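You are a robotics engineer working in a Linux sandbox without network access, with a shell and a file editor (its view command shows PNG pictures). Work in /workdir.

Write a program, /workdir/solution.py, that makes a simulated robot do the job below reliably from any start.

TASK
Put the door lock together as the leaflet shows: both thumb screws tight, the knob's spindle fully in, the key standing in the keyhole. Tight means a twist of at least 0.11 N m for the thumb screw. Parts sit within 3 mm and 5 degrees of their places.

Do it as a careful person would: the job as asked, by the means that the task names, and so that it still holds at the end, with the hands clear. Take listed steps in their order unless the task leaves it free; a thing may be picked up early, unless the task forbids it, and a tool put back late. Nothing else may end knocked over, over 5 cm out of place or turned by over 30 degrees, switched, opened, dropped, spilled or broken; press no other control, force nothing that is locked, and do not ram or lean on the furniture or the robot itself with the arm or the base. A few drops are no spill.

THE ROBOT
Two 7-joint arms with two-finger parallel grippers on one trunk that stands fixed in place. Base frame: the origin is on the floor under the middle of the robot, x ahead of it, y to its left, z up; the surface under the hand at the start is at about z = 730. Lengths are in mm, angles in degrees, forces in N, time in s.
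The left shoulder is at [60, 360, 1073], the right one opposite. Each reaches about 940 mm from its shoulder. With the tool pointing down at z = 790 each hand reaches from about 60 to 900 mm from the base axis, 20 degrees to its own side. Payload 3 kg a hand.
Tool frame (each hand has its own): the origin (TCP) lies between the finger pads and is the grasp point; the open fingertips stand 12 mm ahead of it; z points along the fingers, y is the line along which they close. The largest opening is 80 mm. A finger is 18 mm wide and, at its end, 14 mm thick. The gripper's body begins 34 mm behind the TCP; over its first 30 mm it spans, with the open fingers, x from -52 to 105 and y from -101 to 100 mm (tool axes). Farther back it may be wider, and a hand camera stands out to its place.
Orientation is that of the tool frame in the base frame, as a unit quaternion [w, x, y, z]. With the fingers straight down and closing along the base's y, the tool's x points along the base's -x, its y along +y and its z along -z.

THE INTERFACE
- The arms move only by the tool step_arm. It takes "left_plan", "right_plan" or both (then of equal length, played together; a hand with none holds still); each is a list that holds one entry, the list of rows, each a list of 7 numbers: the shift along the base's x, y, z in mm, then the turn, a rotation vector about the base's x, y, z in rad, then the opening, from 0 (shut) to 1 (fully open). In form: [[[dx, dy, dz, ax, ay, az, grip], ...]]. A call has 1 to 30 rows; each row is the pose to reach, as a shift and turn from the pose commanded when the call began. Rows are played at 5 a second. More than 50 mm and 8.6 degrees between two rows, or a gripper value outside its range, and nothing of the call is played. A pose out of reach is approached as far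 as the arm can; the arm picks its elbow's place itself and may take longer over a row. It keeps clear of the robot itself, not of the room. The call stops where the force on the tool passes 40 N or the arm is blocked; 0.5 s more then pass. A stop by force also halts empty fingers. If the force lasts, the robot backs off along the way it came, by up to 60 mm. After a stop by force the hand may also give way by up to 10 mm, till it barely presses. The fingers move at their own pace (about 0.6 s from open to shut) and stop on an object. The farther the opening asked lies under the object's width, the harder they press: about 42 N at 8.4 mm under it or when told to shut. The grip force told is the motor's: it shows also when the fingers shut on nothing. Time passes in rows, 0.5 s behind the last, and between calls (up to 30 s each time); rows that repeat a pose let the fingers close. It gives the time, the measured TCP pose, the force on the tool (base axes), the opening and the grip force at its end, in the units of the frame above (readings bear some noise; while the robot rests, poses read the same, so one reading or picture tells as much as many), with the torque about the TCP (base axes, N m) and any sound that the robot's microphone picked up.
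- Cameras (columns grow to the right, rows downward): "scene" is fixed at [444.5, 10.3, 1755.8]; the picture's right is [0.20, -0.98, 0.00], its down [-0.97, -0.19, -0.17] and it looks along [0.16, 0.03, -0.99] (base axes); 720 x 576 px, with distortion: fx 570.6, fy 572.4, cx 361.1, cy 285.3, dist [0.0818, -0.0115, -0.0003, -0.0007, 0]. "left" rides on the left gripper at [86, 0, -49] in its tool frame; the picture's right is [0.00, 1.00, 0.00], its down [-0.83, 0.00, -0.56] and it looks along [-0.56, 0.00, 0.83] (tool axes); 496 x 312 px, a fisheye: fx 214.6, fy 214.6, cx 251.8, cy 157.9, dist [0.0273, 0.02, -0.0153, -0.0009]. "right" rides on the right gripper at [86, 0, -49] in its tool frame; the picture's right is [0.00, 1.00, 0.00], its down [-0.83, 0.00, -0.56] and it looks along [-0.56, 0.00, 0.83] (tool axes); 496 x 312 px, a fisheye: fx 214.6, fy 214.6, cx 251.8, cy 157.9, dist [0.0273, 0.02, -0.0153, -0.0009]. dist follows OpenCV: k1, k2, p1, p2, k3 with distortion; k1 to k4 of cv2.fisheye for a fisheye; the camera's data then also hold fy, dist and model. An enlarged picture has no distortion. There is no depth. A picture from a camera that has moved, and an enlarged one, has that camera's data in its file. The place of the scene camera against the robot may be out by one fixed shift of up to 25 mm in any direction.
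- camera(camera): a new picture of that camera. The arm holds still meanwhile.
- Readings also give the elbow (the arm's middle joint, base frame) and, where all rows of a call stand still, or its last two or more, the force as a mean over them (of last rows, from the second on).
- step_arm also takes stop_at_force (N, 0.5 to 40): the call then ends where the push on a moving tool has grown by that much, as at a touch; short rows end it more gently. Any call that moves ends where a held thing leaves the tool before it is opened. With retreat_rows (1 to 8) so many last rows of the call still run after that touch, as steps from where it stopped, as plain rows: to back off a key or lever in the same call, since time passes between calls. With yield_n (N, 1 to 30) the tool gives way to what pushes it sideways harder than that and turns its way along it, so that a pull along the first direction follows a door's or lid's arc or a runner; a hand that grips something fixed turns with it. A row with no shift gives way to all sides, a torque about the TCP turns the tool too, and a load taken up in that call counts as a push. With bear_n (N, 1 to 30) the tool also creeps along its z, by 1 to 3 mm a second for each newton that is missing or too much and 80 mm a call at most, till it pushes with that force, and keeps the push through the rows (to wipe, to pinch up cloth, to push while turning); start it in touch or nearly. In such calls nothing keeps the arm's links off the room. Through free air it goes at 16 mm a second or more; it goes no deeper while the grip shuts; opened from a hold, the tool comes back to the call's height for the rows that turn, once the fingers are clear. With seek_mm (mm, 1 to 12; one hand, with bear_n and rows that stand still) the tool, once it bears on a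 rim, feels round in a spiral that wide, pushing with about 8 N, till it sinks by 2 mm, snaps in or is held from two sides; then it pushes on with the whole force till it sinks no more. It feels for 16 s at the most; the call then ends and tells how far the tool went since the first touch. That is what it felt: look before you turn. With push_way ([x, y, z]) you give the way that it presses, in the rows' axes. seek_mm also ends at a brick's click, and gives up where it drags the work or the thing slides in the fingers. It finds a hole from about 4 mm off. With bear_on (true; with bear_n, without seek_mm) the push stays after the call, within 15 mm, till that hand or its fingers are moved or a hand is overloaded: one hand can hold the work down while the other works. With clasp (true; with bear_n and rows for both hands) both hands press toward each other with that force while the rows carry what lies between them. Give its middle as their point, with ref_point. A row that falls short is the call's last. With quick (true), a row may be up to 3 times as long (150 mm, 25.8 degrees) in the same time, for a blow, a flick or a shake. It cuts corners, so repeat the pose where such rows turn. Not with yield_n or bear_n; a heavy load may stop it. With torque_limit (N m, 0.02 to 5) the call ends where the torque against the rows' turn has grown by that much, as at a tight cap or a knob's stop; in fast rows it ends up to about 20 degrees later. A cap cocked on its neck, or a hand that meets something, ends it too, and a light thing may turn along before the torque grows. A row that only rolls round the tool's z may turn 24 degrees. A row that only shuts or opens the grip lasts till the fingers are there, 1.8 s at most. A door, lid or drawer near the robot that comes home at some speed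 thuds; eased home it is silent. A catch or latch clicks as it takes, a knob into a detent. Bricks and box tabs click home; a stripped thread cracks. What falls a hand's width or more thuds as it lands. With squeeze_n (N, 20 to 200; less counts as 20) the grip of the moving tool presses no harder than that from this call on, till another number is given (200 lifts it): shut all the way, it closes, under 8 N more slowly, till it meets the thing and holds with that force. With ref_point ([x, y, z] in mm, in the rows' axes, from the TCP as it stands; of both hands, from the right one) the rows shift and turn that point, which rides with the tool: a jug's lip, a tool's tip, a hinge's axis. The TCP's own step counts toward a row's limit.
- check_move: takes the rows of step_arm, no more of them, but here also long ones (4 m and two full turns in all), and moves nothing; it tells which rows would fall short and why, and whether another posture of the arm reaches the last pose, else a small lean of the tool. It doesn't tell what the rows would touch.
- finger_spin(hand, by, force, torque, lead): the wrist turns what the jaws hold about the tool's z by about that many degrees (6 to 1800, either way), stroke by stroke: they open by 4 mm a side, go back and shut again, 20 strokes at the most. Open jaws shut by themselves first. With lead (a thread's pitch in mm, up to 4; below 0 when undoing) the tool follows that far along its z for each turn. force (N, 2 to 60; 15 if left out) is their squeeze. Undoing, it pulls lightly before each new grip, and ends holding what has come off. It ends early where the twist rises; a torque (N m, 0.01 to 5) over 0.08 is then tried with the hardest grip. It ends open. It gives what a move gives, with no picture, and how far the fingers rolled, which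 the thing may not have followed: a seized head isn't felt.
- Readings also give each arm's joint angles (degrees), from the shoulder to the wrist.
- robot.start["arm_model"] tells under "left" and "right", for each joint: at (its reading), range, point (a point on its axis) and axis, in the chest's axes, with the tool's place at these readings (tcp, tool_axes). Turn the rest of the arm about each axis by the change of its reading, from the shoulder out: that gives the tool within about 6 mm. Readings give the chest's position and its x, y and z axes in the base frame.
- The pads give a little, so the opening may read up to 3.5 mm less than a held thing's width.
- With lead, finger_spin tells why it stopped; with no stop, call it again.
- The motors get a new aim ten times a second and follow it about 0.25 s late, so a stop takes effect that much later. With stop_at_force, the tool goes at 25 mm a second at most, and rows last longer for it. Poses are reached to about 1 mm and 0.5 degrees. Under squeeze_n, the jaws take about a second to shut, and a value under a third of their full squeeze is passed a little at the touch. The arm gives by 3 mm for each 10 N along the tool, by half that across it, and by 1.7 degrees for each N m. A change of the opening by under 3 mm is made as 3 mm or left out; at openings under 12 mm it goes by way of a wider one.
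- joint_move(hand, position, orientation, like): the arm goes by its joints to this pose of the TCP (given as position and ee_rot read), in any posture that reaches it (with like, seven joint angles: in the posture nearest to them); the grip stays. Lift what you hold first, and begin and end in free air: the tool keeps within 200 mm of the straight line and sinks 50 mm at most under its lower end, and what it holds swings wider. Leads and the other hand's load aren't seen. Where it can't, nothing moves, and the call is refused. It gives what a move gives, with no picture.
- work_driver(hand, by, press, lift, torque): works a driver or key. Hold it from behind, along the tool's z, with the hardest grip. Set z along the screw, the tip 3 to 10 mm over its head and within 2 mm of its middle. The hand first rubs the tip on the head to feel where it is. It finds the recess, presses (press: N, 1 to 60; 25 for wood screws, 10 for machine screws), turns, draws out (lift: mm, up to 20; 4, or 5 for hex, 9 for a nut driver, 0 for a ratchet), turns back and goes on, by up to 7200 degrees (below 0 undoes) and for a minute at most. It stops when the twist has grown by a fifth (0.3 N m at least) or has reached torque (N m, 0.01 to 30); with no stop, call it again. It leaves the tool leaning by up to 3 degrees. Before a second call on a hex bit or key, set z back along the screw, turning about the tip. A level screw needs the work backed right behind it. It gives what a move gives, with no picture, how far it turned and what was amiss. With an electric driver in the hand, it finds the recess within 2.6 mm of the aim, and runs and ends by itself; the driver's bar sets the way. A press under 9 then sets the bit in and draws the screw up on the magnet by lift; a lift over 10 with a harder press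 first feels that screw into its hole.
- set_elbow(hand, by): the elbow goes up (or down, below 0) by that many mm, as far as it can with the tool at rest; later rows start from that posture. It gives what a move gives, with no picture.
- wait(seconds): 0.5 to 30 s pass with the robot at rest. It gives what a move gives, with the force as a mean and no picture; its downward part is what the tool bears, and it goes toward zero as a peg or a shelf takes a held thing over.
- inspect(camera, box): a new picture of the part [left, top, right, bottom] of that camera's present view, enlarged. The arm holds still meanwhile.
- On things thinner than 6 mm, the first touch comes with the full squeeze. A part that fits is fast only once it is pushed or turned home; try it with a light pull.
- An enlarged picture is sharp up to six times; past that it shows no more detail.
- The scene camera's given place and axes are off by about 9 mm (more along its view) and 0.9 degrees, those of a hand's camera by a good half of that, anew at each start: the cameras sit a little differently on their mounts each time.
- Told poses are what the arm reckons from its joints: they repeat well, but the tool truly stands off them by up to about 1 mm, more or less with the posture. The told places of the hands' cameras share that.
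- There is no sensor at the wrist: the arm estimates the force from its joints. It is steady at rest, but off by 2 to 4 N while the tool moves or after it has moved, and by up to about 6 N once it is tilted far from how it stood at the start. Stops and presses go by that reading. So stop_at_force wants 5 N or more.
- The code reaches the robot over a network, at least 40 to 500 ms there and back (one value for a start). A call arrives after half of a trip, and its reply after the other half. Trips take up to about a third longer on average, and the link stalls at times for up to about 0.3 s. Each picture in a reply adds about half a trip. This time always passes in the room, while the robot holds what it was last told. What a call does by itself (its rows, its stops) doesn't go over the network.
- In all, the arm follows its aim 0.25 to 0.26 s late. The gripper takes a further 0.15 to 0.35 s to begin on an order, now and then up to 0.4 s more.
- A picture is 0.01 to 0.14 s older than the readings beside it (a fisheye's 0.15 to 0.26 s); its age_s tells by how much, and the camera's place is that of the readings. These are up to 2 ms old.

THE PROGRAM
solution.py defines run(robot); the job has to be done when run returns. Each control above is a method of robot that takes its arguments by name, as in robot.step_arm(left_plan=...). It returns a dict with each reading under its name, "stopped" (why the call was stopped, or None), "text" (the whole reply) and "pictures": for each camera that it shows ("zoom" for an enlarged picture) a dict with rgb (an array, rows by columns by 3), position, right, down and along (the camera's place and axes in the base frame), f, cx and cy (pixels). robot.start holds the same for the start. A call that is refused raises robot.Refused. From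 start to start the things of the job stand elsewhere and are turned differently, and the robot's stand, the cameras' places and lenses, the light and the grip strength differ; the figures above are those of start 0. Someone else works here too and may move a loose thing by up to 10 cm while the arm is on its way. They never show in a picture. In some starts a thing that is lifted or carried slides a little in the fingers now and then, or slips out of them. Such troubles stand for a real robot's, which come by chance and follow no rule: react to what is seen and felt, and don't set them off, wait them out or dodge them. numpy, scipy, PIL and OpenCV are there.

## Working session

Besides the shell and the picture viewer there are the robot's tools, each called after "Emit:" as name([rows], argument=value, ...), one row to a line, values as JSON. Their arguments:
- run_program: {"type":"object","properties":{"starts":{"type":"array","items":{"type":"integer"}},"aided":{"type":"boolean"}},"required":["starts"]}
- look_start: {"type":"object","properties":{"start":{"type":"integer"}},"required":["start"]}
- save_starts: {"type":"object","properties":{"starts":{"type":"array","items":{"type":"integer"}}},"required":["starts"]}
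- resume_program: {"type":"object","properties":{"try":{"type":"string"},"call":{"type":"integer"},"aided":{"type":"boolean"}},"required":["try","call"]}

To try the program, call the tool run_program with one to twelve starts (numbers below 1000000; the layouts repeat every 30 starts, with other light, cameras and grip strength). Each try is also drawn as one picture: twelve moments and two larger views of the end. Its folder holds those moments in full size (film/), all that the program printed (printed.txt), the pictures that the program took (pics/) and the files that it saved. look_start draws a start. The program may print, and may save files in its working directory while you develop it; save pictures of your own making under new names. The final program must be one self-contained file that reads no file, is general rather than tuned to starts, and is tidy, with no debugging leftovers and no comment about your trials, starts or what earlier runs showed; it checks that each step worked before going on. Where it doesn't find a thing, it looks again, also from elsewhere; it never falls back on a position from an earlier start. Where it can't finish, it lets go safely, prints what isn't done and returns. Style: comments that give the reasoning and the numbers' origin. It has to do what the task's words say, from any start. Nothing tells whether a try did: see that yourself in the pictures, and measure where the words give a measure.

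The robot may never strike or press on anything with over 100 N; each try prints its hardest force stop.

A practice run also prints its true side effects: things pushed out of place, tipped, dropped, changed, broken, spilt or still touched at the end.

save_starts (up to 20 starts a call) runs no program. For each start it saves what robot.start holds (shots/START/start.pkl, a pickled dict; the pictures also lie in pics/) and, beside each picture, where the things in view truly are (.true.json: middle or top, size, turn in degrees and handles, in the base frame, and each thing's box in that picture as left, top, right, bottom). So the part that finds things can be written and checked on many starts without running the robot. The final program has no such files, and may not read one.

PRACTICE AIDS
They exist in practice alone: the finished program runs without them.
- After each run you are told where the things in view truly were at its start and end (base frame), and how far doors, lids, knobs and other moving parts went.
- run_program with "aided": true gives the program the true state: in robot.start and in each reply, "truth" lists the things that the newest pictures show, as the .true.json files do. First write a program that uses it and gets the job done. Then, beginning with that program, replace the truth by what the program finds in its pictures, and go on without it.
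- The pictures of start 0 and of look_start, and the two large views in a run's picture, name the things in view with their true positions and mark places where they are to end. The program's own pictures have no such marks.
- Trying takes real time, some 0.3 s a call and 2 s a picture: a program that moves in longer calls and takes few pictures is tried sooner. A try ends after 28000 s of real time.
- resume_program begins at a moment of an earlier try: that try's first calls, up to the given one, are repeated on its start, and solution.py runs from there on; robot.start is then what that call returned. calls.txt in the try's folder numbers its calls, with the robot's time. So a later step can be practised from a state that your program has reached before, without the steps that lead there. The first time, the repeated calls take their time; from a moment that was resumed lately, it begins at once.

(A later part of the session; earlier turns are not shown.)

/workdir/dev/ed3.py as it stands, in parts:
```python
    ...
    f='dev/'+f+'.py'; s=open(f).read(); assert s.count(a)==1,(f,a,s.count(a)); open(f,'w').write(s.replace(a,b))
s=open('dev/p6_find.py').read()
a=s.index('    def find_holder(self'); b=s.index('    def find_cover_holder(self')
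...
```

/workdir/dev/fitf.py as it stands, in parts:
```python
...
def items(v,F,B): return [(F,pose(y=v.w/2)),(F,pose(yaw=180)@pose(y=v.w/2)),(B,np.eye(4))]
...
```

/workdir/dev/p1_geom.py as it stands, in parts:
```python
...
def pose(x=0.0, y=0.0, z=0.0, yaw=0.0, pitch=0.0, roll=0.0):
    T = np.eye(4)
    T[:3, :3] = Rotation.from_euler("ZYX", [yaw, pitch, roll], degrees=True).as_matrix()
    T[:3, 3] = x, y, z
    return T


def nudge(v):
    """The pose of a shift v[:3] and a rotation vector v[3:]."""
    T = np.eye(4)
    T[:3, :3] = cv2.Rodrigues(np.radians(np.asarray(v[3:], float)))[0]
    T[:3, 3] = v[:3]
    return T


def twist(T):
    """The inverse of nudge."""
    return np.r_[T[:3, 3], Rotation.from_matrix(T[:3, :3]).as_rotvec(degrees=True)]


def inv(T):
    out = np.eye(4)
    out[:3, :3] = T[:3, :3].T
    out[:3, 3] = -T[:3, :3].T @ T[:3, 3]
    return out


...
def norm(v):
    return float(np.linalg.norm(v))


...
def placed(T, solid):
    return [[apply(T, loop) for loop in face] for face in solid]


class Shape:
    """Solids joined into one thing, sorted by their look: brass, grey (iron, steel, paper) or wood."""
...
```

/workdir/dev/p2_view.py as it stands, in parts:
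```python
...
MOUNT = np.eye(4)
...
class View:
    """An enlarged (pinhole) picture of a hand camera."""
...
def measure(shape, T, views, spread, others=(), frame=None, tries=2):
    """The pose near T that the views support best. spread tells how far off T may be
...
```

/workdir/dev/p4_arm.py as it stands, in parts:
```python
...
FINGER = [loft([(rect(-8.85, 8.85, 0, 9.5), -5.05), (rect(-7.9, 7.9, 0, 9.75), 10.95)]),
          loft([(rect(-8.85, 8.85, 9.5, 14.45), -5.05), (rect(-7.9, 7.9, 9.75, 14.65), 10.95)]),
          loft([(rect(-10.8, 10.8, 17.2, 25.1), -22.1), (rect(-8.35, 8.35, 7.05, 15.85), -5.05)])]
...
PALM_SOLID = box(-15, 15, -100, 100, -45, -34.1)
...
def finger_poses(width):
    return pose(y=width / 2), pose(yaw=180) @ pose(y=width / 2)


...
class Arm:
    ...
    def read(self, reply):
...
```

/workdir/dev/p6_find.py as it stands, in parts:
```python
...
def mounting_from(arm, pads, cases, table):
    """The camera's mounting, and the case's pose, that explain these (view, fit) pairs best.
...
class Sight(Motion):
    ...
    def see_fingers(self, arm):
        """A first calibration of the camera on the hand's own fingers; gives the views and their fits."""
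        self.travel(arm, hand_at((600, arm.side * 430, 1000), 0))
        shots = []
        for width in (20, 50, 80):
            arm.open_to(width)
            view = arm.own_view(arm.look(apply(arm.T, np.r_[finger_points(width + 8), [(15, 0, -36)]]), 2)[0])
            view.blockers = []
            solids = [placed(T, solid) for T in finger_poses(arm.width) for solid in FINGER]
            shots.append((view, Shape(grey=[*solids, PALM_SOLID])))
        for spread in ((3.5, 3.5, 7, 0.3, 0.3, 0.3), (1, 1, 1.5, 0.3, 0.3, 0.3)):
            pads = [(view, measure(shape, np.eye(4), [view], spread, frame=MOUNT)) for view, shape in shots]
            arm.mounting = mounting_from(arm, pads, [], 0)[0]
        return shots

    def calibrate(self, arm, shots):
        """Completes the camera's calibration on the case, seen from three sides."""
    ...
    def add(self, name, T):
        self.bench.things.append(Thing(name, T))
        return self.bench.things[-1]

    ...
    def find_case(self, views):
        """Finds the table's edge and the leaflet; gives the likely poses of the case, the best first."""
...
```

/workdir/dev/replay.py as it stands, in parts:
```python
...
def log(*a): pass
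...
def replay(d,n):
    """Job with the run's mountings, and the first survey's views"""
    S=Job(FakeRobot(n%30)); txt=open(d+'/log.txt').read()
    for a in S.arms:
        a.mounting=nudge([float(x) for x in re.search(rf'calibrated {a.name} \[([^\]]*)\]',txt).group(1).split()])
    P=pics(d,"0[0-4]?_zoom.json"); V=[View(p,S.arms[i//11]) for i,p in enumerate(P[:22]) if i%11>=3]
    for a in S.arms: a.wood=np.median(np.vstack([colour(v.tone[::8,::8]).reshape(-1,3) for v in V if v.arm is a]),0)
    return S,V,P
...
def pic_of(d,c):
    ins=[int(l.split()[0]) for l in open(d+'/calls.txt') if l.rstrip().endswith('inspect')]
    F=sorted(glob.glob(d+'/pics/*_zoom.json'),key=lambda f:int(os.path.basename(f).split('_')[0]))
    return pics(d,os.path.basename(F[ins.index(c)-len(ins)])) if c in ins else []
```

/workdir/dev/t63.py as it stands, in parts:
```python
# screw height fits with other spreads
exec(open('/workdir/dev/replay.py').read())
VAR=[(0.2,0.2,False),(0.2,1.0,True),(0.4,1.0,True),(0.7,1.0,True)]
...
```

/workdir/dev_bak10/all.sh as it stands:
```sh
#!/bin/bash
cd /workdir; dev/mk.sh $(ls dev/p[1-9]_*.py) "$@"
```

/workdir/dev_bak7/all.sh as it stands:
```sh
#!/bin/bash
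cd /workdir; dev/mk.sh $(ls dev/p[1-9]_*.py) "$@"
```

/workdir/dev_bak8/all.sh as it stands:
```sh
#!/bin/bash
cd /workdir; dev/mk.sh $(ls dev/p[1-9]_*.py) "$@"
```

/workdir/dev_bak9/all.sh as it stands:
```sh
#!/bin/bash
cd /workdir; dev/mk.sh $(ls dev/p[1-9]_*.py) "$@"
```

```bash
cd /workdir && cat > dev/t64.py <<'E'
# capture range of the calibration on the fingers: the camera is told wrong by a further offset
exec(open('/workdir/dev/replay.py').read())
rng=np.random.default_rng(0)
SP=eval(os.environ.get('SP','((3.5, 3.5, 7, 0.3, 0.3, 0.3), (1, 1, 1.5, 0.3, 0.3, 0.3))'))
res={}
for d in sorted(glob.glob('/workdir/runs/042_*')+glob.glob('/workdir/runs/035_*'))[int(sys.argv[1])::2]:
    n=int(d.split('start')[1]); S,V,P=replay(d,n)
    for k,arm in enumerate(S.arms):
        true=arm.mounting; shots=[]
        for p,w in zip(P[11*k:11*k+3],(20,50,80)):
            v=View(p,arm); v.told=MOUNT; v.blockers=[]
            shots.append((v,Shape(grey=[*[placed(T,s) for T in finger_poses(w-0.1) for s in FINGER],PALM_SOLID])))
        for off in ((0,0,18),(0,0,-18),(0,0,24),(0,0,-24),(10,0,5),(-10,0,-5),(0,10,-5),(0,-10,5),(13,0,0),(0,13,0),(8,8,14),(-8,8,-14)):
            arm.mounting=true@nudge(np.r_[-np.array(off),0,0,0])
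            for spread in SP:
                pads=[(v,measure(sh,np.eye(4),[v],spread,frame=MOUNT)) for v,sh in shots]
                arm.mounting=mounting_from(arm,pads,[],0)[0]
            res.setdefault(off,[]).append(norm((arm.mounting-true)[:3,3]))
for k,v in res.items(): print(k,sum(x>2.5 for x in v),len(v),np.round(v,1))
E
(OMP_NUM_THREADS=1 python3 dev/t64.py 0 > out/t64a.txt 2>&1 &); OMP_NUM_THREADS=1 python3 dev/t64.py 1 > out/t64b.txt 2>&1; sleep 5; cat out/t64?.txt
```

```text
(0, 0, 18) 6 16 [ 0.5 20.2 31.   1.4  0.3  0.6 20.4 18.4 17.1  0.6  0.7  0.5  0.7  0.5 17.9  0.6]
(0, 0, -18) 0 16 [0.5 0.6 0.3 1.4 0.3 0.4 0.8 0.3 0.3 0.6 0.6 0.4 0.8 0.6 0.2 0.6]
(0, 0, 24) 16 16 [25.5 21.7 31.7 18.5 16.  26.8 22.4 20.3 17.4 14.3 16.1 27.  20.4 28.1 18.3 17.2]
(0, 0, -24) 5 16 [5.4 0.8 6.4 1.5 6.6 0.4 1.6 0.9 0.3 1.1 0.7 5.6 1.5 2.1 3.3 1.3]
(10, 0, 5) 0 16 [0.5 0.5 0.4 1.4 0.5 0.4 0.8 0.3 0.3 0.5 0.6 0.5 0.7 0.5 0.2 0.6]
(-10, 0, -5) 0 16 [0.5 0.5 0.3 1.5 0.3 0.4 0.9 0.3 0.3 0.6 0.5 0.5 0.8 0.6 0.2 0.6]
(0, 10, -5) 0 16 [0.5 0.6 0.3 1.4 0.3 0.4 0.8 0.3 0.3 0.5 0.5 0.5 0.7 0.6 0.3 0.6]
(0, -10, 5) 5 16 [ 0.6  0.7 21.2  1.6  0.4 20.  19.3 18.1  0.4  0.6  0.7 19.5  0.8  0.6  0.3  0.6]
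(13, 0, 0) 12 16 [ 9.1  9.4  9.2  8.9  1.1 11.1  8.   9.6  9.7  1.2  1.4 13.7  8.6  0.5 11.3  9.1]
(0, 13, 0) 7 16 [4.6 1.4 1.7 4.  3.2 1.8 0.8 1.5 4.9 0.7 4.4 2.  1.  3.4 7.3 0.7]
(8, 8, 14) 1 16 [ 0.5  0.6 30.7  1.4  0.3  0.4  0.7  0.2  0.3  0.6  0.5  0.5  0.7  0.5  0.2  0.6]
(-8, 8, -14) 0 16 [0.5 0.6 0.3 1.4 0.2 0.4 0.8 0.3 0.3 0.5 0.5 0.5 0.7 0.6 0.2 0.6]
(0, 0, 18) 4 16 [ 0.3 23.5 17.7  0.3  0.5  0.4 25.4  0.3  0.5  0.5  0.5  0.3  0.8  0.3 21.3  0.6]
(0, 0, -18) 0 16 [0.5 0.5 0.4 0.2 0.3 0.5 0.6 0.3 0.4 0.3 0.5 0.2 0.7 0.3 0.5 0.6]
(0, 0, 24) 15 16 [22.9 22.7 19.7 19.1 16.5 10.3 26.1 21.2 15.6 19.8 19.4 18.  18.  16.2 22.3  1.6]
(0, 0, -24) 2 16 [2.2 0.6 1.3 5.6 0.7 1.8 0.6 0.5 0.5 3.2 0.8 0.6 1.7 1.4 0.9 1.3]
(10, 0, 5) 0 16 [0.3 0.4 0.4 0.2 0.4 0.5 0.6 0.2 0.4 0.3 0.5 0.2 0.7 0.3 0.4 0.6]
(-10, 0, -5) 0 16 [0.4 0.4 0.5 0.2 0.3 0.4 0.6 0.2 0.4 0.3 0.5 0.2 0.7 0.4 0.4 0.6]
(0, 10, -5) 0 16 [0.3 0.5 0.4 0.2 0.3 0.4 0.6 0.3 0.5 0.4 0.5 0.2 0.7 0.4 0.5 0.6]
(0, -10, 5) 7 16 [ 0.4 20.1 17.   0.3  0.4  0.5 19.  18.7  0.4  0.6  0.6 16.5 16.4  0.3 18.4  0.6]
(13, 0, 0) 8 16 [ 1.6 10.   1.7  8.5  7.7  0.6  1.7  9.3  0.4  8.2  0.3  8.9  1.8  9.2  9.3  0.9]
(0, 13, 0) 7 16 [1.6 1.3 0.8 0.8 3.9 4.2 1.8 0.3 3.3 0.7 4.3 5.3 6.1 5.1 1.2 0.7]
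(8, 8, 14) 0 16 [0.4 0.4 0.5 0.2 0.4 0.5 0.6 0.2 0.5 0.3 0.4 0.2 0.7 0.2 0.4 0.6]
(-8, 8, -14) 0 16 [0.4 0.5 0.4 0.2 0.4 0.5 0.6 0.3 0.4 0.4 0.4 0.2 0.7 0.4 0.6 0.6]
```

```bash
cd /workdir && cat > dev/t65.py <<'E'
exec(open('/workdir/dev/replay.py').read())
MODE=sys.argv[2]; res={}; t0=time.time(); cnt=0; gaps=[]
def calib(arm,shots):
    if MODE=='grid':
        view,shape=shots[0]
        fits=[measure(shape,MOUNT@pose(*s)@inv(MOUNT),[view],(3,3,5,.3,.3,.3),frame=MOUNT) for s in itertools.product((-9,0,9),(-9,0,9),(-16,0,16))]
        best=max(fits,key=lambda f:f.support)
        arm.mounting=mounting_from(arm,[(view,best)],[],0)[0]
        rounds=(((2,2,3,.3,.3,.3),2),((1,1,1.5,.3,.3,.3),2))
    elif MODE=='wide': rounds=(((7,7,13,.3,.3,.3),12),((3.5,3.5,7,.3,.3,.3),2),((1,1,1.5,.3,.3,.3),2))
    for spread,tries in rounds:
        pads=[(v,measure(sh,np.eye(4),[v],spread,frame=MOUNT,tries=tries)) for v,sh in shots]
        arm.mounting=mounting_from(arm,pads,[],0)[0]
    return min(f.support for v,f in pads)
for d in sorted(glob.glob('/workdir/runs/042_*')+glob.glob('/workdir/runs/035_*'))[int(sys.argv[1])::2]:
    n=int(d.split('start')[1]); S,V,P=replay(d,n)
    for k,arm in enumerate(S.arms):
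        true=arm.mounting; shots=[]
        for p,w in zip(P[11*k:11*k+3],(20,50,80)):
            v=View(p,arm); v.told=MOUNT; v.blockers=[]
            shots.append((v,Shape(grey=[*[placed(T,s) for T in finger_poses(w-0.1) for s in FINGER],PALM_SOLID])))
        for off in ((0,0,0),(0,0,18),(0,0,25),(0,0,-25),(0,-10,5),(14,0,0),(-14,0,0),(0,14,0),(9,-9,18),(-9,9,-18)):
            arm.mounting=true@nudge(np.r_[-np.array(off),0,0,0]); s=calib(arm,shots); cnt+=1
            res.setdefault(off,[]).append(norm((arm.mounting-true)[:3,3])); gaps.append((res[off][-1]>2.5,s))
for k,v in res.items(): print(k,sum(x>2.5 for x in v),len(v),np.round(v,1))
g=np.array(gaps); print(MODE,'s per calib',(time.time()-t0)/cnt,'min good',g[g[:,0]==0,1].min(),'max bad',g[g[:,0]==1,1].max(initial=0))
E
(OMP_NUM_THREADS=1 python3 dev/t65.py 0 grid > out/t65a.txt 2>&1 &); OMP_NUM_THREADS=1 python3 dev/t65.py 0 wide > out/t65b.txt 2>&1; sleep 45; cat out/t65?.txt
```

```text
(0, 0, 0) 0 16 [0.6 0.6 0.3 1.6 0.3 0.4 0.8 0.3 0.3 0.6 0.5 0.4 0.8 0.6 0.2 0.7]
(0, 0, 18) 9 16 [25.5 21.3 35.3  1.6  0.3 26.2 21.9 18.8 26.1  0.6  0.4 19.2  0.9  0.6  0.4 18.5]
(0, 0, 25) 9 16 [35.5  0.6 46.6  1.7  0.3 21.6 25.8 20.  23.2  0.7  0.4 19.   0.9  0.6 17.4 19.5]
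(0, 0, -25) 0 16 [0.6 0.7 0.3 1.6 0.3 0.4 0.8 0.3 0.3 0.6 0.6 0.5 0.8 0.6 0.2 0.7]
(0, -10, 5) 6 16 [ 0.6 22.5 22.2  1.1  0.3 20.9 39.8 34.3  0.4  0.7  0.6 28.6  0.9  0.6  0.2  0.7]
(14, 0, 0) 1 16 [ 0.6  0.6  0.3  1.7  0.3 25.3  0.9  0.3  0.3  0.6  0.6  0.5  0.8  0.6  0.2  0.7]
(-14, 0, 0) 0 16 [0.5 0.6 0.3 1.6 0.3 0.4 0.8 0.3 0.3 0.6 0.5 0.5 0.8 0.6 0.2 0.7]
(0, 14, 0) 0 16 [0.5 0.6 0.3 1.6 0.3 0.4 1.  0.3 0.3 0.6 0.5 0.5 0.8 0.6 0.2 0.7]
(9, -9, 18) 12 16 [36.6 22.9 43.8  1.2  0.3 21.7 43.6 33.  36.7  0.4 39.  29.5 47.   0.5 17.3 25.2]
(-9, 9, -18) 0 16 [0.6 0.6 0.3 1.7 0.3 0.4 0.9 0.3 0.3 0.6 0.5 0.5 0.8 0.6 0.2 0.7]
wide s per calib 0.3479532852768898 min good 0.37236559062499014 max bad 0.347056767922892
```

```bash
cd /workdir && sleep 100; cat out/t65a.txt; pgrep -af t65
```

```text
(0, 0, 0) 0 16 [0.7 0.7 0.3 1.6 0.3 0.4 0.9 0.3 0.3 0.7 0.6 0.6 0.8 0.6 0.2 0.8]
(0, 0, 18) 0 16 [0.6 0.7 0.3 1.7 0.4 0.4 1.  0.3 0.3 0.7 0.6 0.5 0.9 0.6 0.2 0.8]
(0, 0, 25) 0 16 [0.6 0.7 0.3 1.7 0.3 0.4 1.  0.3 0.3 0.7 0.5 0.5 0.9 0.6 0.2 0.8]
(0, 0, -25) 4 16 [ 0.7  0.7  0.3  1.7  0.3  0.4  0.9  0.3 42.2 48.2 54.4  0.5 42.3  0.6  0.2  0.8]
(0, -10, 5) 0 16 [0.6 0.7 0.3 1.7 0.3 0.5 0.9 0.3 0.3 0.7 0.5 0.5 0.9 0.6 0.2 0.8]
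(14, 0, 0) 0 16 [0.6 0.7 0.3 1.7 0.3 0.4 1.  0.3 0.3 0.7 0.6 0.5 0.9 0.6 0.2 0.8]
(-14, 0, 0) 0 16 [0.6 0.7 0.3 1.7 0.3 0.4 1.  0.3 0.3 0.7 0.6 0.5 0.9 0.6 0.2 0.8]
(0, 14, 0) 0 16 [0.7 0.7 0.3 1.7 0.4 0.4 1.  0.3 0.3 0.7 0.6 0.5 0.9 0.6 0.2 0.8]
(9, -9, 18) 0 16 [0.6 0.7 0.3 1.7 0.4 0.4 0.9 0.3 0.3 0.7 0.6 0.5 0.9 0.6 0.2 0.8]
(-9, 9, -18) 0 16 [0.6 0.7 0.3 1.7 0.3 0.5 1.  0.3 0.3 0.7 0.7 0.5 0.9 0.6 0.2 0.8]
grid s per calib 0.8672443434596062 min good 0.35805830059079397 max bad 0.4659716200137547
```

```bash
cd /workdir && sed -i 's/best=max(fits,key=lambda f:f.support)/best=max(fits,key=lambda f:f.evidence)/' dev/t65.py && (OMP_NUM_THREADS=1 python3 dev/t65.py 0 grid > out/t65a.txt 2>&1 &); cd /workdir; OMP_NUM_THREADS=1 python3 dev/t65.py 1 grid > out/t65b.txt 2>&1; sleep 15; cat out/t65?.txt
```

```text
(0, 0, 0) 0 16 [0.7 0.7 0.3 1.6 0.3 0.4 0.9 0.3 0.3 0.7 0.6 0.6 0.8 0.6 0.2 0.8]
(0, 0, 18) 0 16 [0.6 0.7 0.3 1.7 0.4 0.4 1.  0.3 0.3 0.7 0.6 0.5 0.9 0.6 0.2 0.8]
(0, 0, 25) 0 16 [0.6 0.7 0.3 1.6 0.3 0.4 1.  0.3 0.3 0.7 0.5 0.5 0.9 0.6 0.2 0.8]
(0, 0, -25) 0 16 [0.7 0.7 0.3 1.7 0.3 0.4 0.9 0.3 0.3 0.7 0.6 0.5 0.9 0.6 0.2 0.8]
(0, -10, 5) 0 16 [0.6 0.7 0.3 1.7 0.3 0.5 0.9 0.3 0.3 0.7 0.5 0.5 0.9 0.6 0.2 0.8]
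(14, 0, 0) 0 16 [0.6 0.7 0.3 1.7 0.3 0.4 1.  0.3 0.3 0.7 0.6 0.5 0.9 0.6 0.2 0.8]
(-14, 0, 0) 0 16 [0.6 0.7 0.3 1.7 0.3 0.4 1.  0.3 0.3 0.7 0.6 0.5 0.9 0.6 0.2 0.8]
(0, 14, 0) 0 16 [0.7 0.7 0.3 1.7 0.4 0.4 1.  0.3 0.3 0.7 0.5 0.5 0.9 0.6 0.2 0.8]
(9, -9, 18) 0 16 [0.6 0.7 0.3 1.7 0.4 0.4 0.9 0.3 0.3 0.7 0.6 0.5 0.9 0.6 0.2 0.8]
(-9, 9, -18) 0 16 [0.6 0.7 0.3 1.7 0.3 0.5 1.  0.3 0.3 0.7 0.7 0.5 0.9 0.6 0.2 0.8]
grid s per calib 0.8710097521543503 min good 0.35805830059079397 max bad 0.0
(0, 0, 0) 0 16 [0.4 0.5 0.5 0.3 0.4 0.5 0.7 0.3 0.5 0.3 0.7 0.2 0.8 0.4 0.5 0.7]
(0, 0, 18) 0 16 [0.4 0.5 0.5 0.2 0.4 0.5 0.6 0.3 0.4 0.3 0.6 0.2 0.8 0.4 0.5 0.6]
(0, 0, 25) 0 16 [0.3 0.5 0.5 0.3 0.4 0.5 0.6 0.3 0.4 0.4 0.6 0.2 0.8 0.3 0.5 0.7]
(0, 0, -25) 0 16 [0.4 0.5 0.5 0.3 0.4 0.5 0.7 0.3 0.4 0.3 0.6 0.2 0.8 0.4 0.4 0.6]
(0, -10, 5) 0 16 [0.4 0.5 0.5 0.2 0.4 0.5 0.6 0.3 0.5 0.3 0.6 0.2 0.8 0.3 0.5 0.6]
(14, 0, 0) 0 16 [0.4 0.4 0.5 0.3 0.5 0.5 0.6 0.3 0.4 0.3 0.7 0.2 0.8 0.4 0.6 0.6]
(-14, 0, 0) 0 16 [0.4 0.5 0.5 0.2 0.4 0.5 0.6 0.3 0.4 0.3 0.6 0.2 0.8 0.3 0.4 0.7]
(0, 14, 0) 0 16 [0.4 0.5 0.5 0.3 0.5 0.5 0.7 0.3 0.4 0.4 0.5 0.3 0.8 0.4 0.5 0.6]
(9, -9, 18) 0 16 [0.4 0.5 0.6 0.2 0.4 0.5 0.6 0.3 0.5 0.3 0.6 0.2 0.8 0.3 0.4 0.6]
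(-9, 9, -18) 0 16 [0.3 0.5 0.5 0.3 0.4 0.5 0.7 0.3 0.4 0.4 0.6 0.2 0.8 0.4 0.4 0.6]
grid s per calib 0.8485189065337181 min good 0.38031296233862066 max bad 0.0
```

```bash
cd /workdir && python3 - <<'E'
p='dev/p6_find.py'
s=open(p).read()
def rep(a,b):
    global s
    assert s.count(a)==1,a
    s=s.replace(a,b)
rep('''        for spread in ((3.5, 3.5, 7, 0.3, 0.3, 0.3), (1, 1, 1.5, 0.3, 0.3, 0.3)):
''','''        # A camera is off by some 3 mm across its view and 6 mm along it; these starts cover four times that.
        arm.mounting, (view, shape) = np.eye(4), shots[0]
        rough = [measure(shape, MOUNT @ pose(*shift) @ inv(MOUNT), [view], (3, 3, 5, 0.3, 0.3, 0.3), frame=MOUNT)
                 for shift in itertools.product((-9, 0, 9), (-9, 0, 9), (-16, 0, 16))]
        arm.mounting = mounting_from(arm, [(view, max(rough, key=lambda fit: fit.evidence))], [], 0)[0]
        for spread in ((2, 2, 3, 0.3, 0.3, 0.3), (1, 1, 1.5, 0.3, 0.3, 0.3)):
''')
open(p,'w').write(s)
E
cat > dev/t66.py <<'E'
# capture range of the whole calibration when the cameras are told turned by a further angle
exec(open('/workdir/dev/replay.py').read())
rng=np.random.default_rng(int(sys.argv[1])); res={}
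for d in sorted(glob.glob('/workdir/runs/042_*')+glob.glob('/workdir/runs/035_*'))[int(sys.argv[1])::2]:
    n=int(d.split('start')[1]); txt=open(d+'/log.txt').read()
    calls=[int(c) for c in re.findall(r'c(\d+)\] calibrated',txt)][:2]
    ins=[int(l.split()[0]) for l in open(d+'/calls.txt') if l.rstrip().endswith('inspect')]
    for ang in map(float,sys.argv[2:]):
        S,V,P=replay(d,n); shots={}; true={}; close={}
        for k,arm in enumerate(S.arms):
            a=rng.uniform(0,7); E=arm.mounting@nudge(np.r_[0,0,0,-ang*np.cos(a),-ang*np.sin(a),0])  # told' = told@E
            true[arm]=inv(E)@arm.mounting; shots[arm]=[]
            for p,w in zip(P[11*k:11*k+3],(20,50,80)):
                v=View(p,arm); v.told=MOUNT@E; v.blockers=[]
                shots[arm].append((v,Shape(grey=[*[placed(T,s) for T in finger_poses(w-0.1) for s in FINGER],PALM_SOLID])))
            c=calls[1-k]; close[arm]=[View(pic_of(d,x)[0],arm) for x in [i for i in ins if i<=c][-3:]]
            for v in close[arm]+[v for v in V if v.arm is arm]: v.told=v.told@E
            arm.mounting=np.eye(4)
            for spread in ((2,2,3,.3,.3,.3),(1,1,1.5,.3,.3,.3)):
                arm.mounting=mounting_from(arm,[(v,measure(sh,np.eye(4),[v],spread,frame=MOUNT)) for v,sh in shots[arm]],[],0)[0]
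        S.close_views=lambda pts,c,dist,arm: close[arm]
        S.case=S.add('case',S.find_case(V)[0]); out=[]
        for arm in S.arms[::-1]:
            ok=S.calibrate(arm,shots[arm]); e=twist(inv(true[arm])@arm.mounting); out.append((ok,round(norm(e[3:]),2)))
        print(d[-12:],ang,out,flush=True)
E
(OMP_NUM_THREADS=1 python3 dev/t66.py 0 0.8 1.2 1.6 > out/t66a.txt 2>&1 &); OMP_NUM_THREADS=1 python3 dev/t66.py 1 0.8 1.2 1.6 > out/t66b.txt 2>&1; sleep 15; cat out/t66?.txt | sort -k2,2
```

```text
035_start120 0.8 [(True, 0.06), (True, 0.25)]
035_start142 0.8 [(True, 0.08), (True, 0.15)]
035_start143 0.8 [(True, 0.07), (True, 0.17)]
035_start146 0.8 [(True, 0.08), (True, 0.14)]
035_start148 0.8 [(True, 0.11), (True, 0.07)]
035_start149 0.8 [(True, 0.11), (True, 0.06)]
035_start160 0.8 [(True, 0.08), (True, 0.09)]
035_start168 0.8 [(True, 0.07), (True, 0.28)]
042_start175 0.8 [(True, 0.03), (True, 0.13)]
042_start200 0.8 [(True, 0.16), (True, 0.16)]
042_start201 0.8 [(True, 0.07), (True, 0.19)]
042_start202 0.8 [(True, 0.09), (True, 0.1)]
042_start203 0.8 [(True, 0.11), (True, 0.1)]
042_start204 0.8 [(True, 0.11), (True, 0.15)]
042_start205 0.8 [(True, 0.19), (True, 0.23)]
042_start206 0.8 [(True, 0.12), (True, 0.24)]
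035_start120 1.2 [(True, 0.05), (True, 0.13)]
035_start142 1.2 [(True, 0.07), (True, 0.21)]
035_start143 1.2 [(True, 0.08), (True, 0.13)]
035_start146 1.2 [(True, 0.12), (True, 0.17)]
035_start148 1.2 [(True, 0.14), (True, 0.11)]
035_start149 1.2 [(True, 0.13), (True, 0.07)]
035_start160 1.2 [(True, 0.04), (True, 0.06)]
035_start168 1.2 [(True, 0.1), (True, 0.12)]
042_start175 1.2 [(True, 0.1), (True, 0.1)]
042_start200 1.2 [(True, 0.11), (True, 0.07)]
042_start201 1.2 [(True, 0.26), (True, 0.11)]
042_start202 1.2 [(True, 0.18), (True, 0.18)]
042_start203 1.2 [(True, 0.16), (True, 0.14)]
042_start204 1.2 [(True, 0.09), (True, 0.22)]
042_start205 1.2 [(True, 0.09), (True, 0.07)]
042_start206 1.2 [(True, 0.14), (True, 0.23)]
035_start120 1.6 [(True, 0.04), (True, 0.23)]
035_start142 1.6 [(True, 0.11), (True, 0.23)]
035_start143 1.6 [(True, 0.07), (True, 0.17)]
035_start146 1.6 [(True, 0.08), (True, 0.19)]
035_start148 1.6 [(False, 1.36), (True, 0.1)]
035_start149 1.6 [(True, 0.11), (True, 0.09)]
035_start160 1.6 [(True, 0.21), (True, 0.16)]
035_start168 1.6 [(True, 0.06), (True, 0.06)]
042_start175 1.6 [(True, 0.17), (True, 0.15)]
042_start200 1.6 [(True, 0.12), (True, 0.18)]
042_start201 1.6 [(True, 0.15), (True, 0.18)]
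042_start202 1.6 [(True, 0.07), (True, 0.17)]
042_start203 1.6 [(True, 0.16), (True, 0.15)]
042_start204 1.6 [(True, 0.09), (True, 0.38)]
042_start205 1.6 [(True, 0.09), (True, 0.05)]
042_start206 1.6 [(True, 0.14), (True, 0.24)]
```

```bash
cd /workdir && ls && wc -l dev/p*.py && awk 'length>120 {print FILENAME": "FNR}' dev/p*.py; cat dev/all.sh
```

```text
dev
dev_bak10
dev_bak11
dev_bak12
dev_bak5
dev_bak6
dev_bak7
dev_bak8
dev_bak9
out
pics
runs
shots
solution.py
start0
   259 dev/p1_geom.py
   400 dev/p2_view.py
    87 dev/p3_models.py
   248 dev/p4_arm.py
   410 dev/p5_plan.py
   451 dev/p6_find.py
   180 dev/p7_hands.py
   302 dev/p8_job.py
  2337 total
#!/bin/bash
cd /workdir; python3 - $(ls dev/p[1-9]_*.py) "$@" <<'P'
import sys,ast
s='\n\n\n'.join(open(f).read().strip('\n') for f in sys.argv[1:])+'\n'
ast.parse(s); open('solution.py','w').write(s)
P
```

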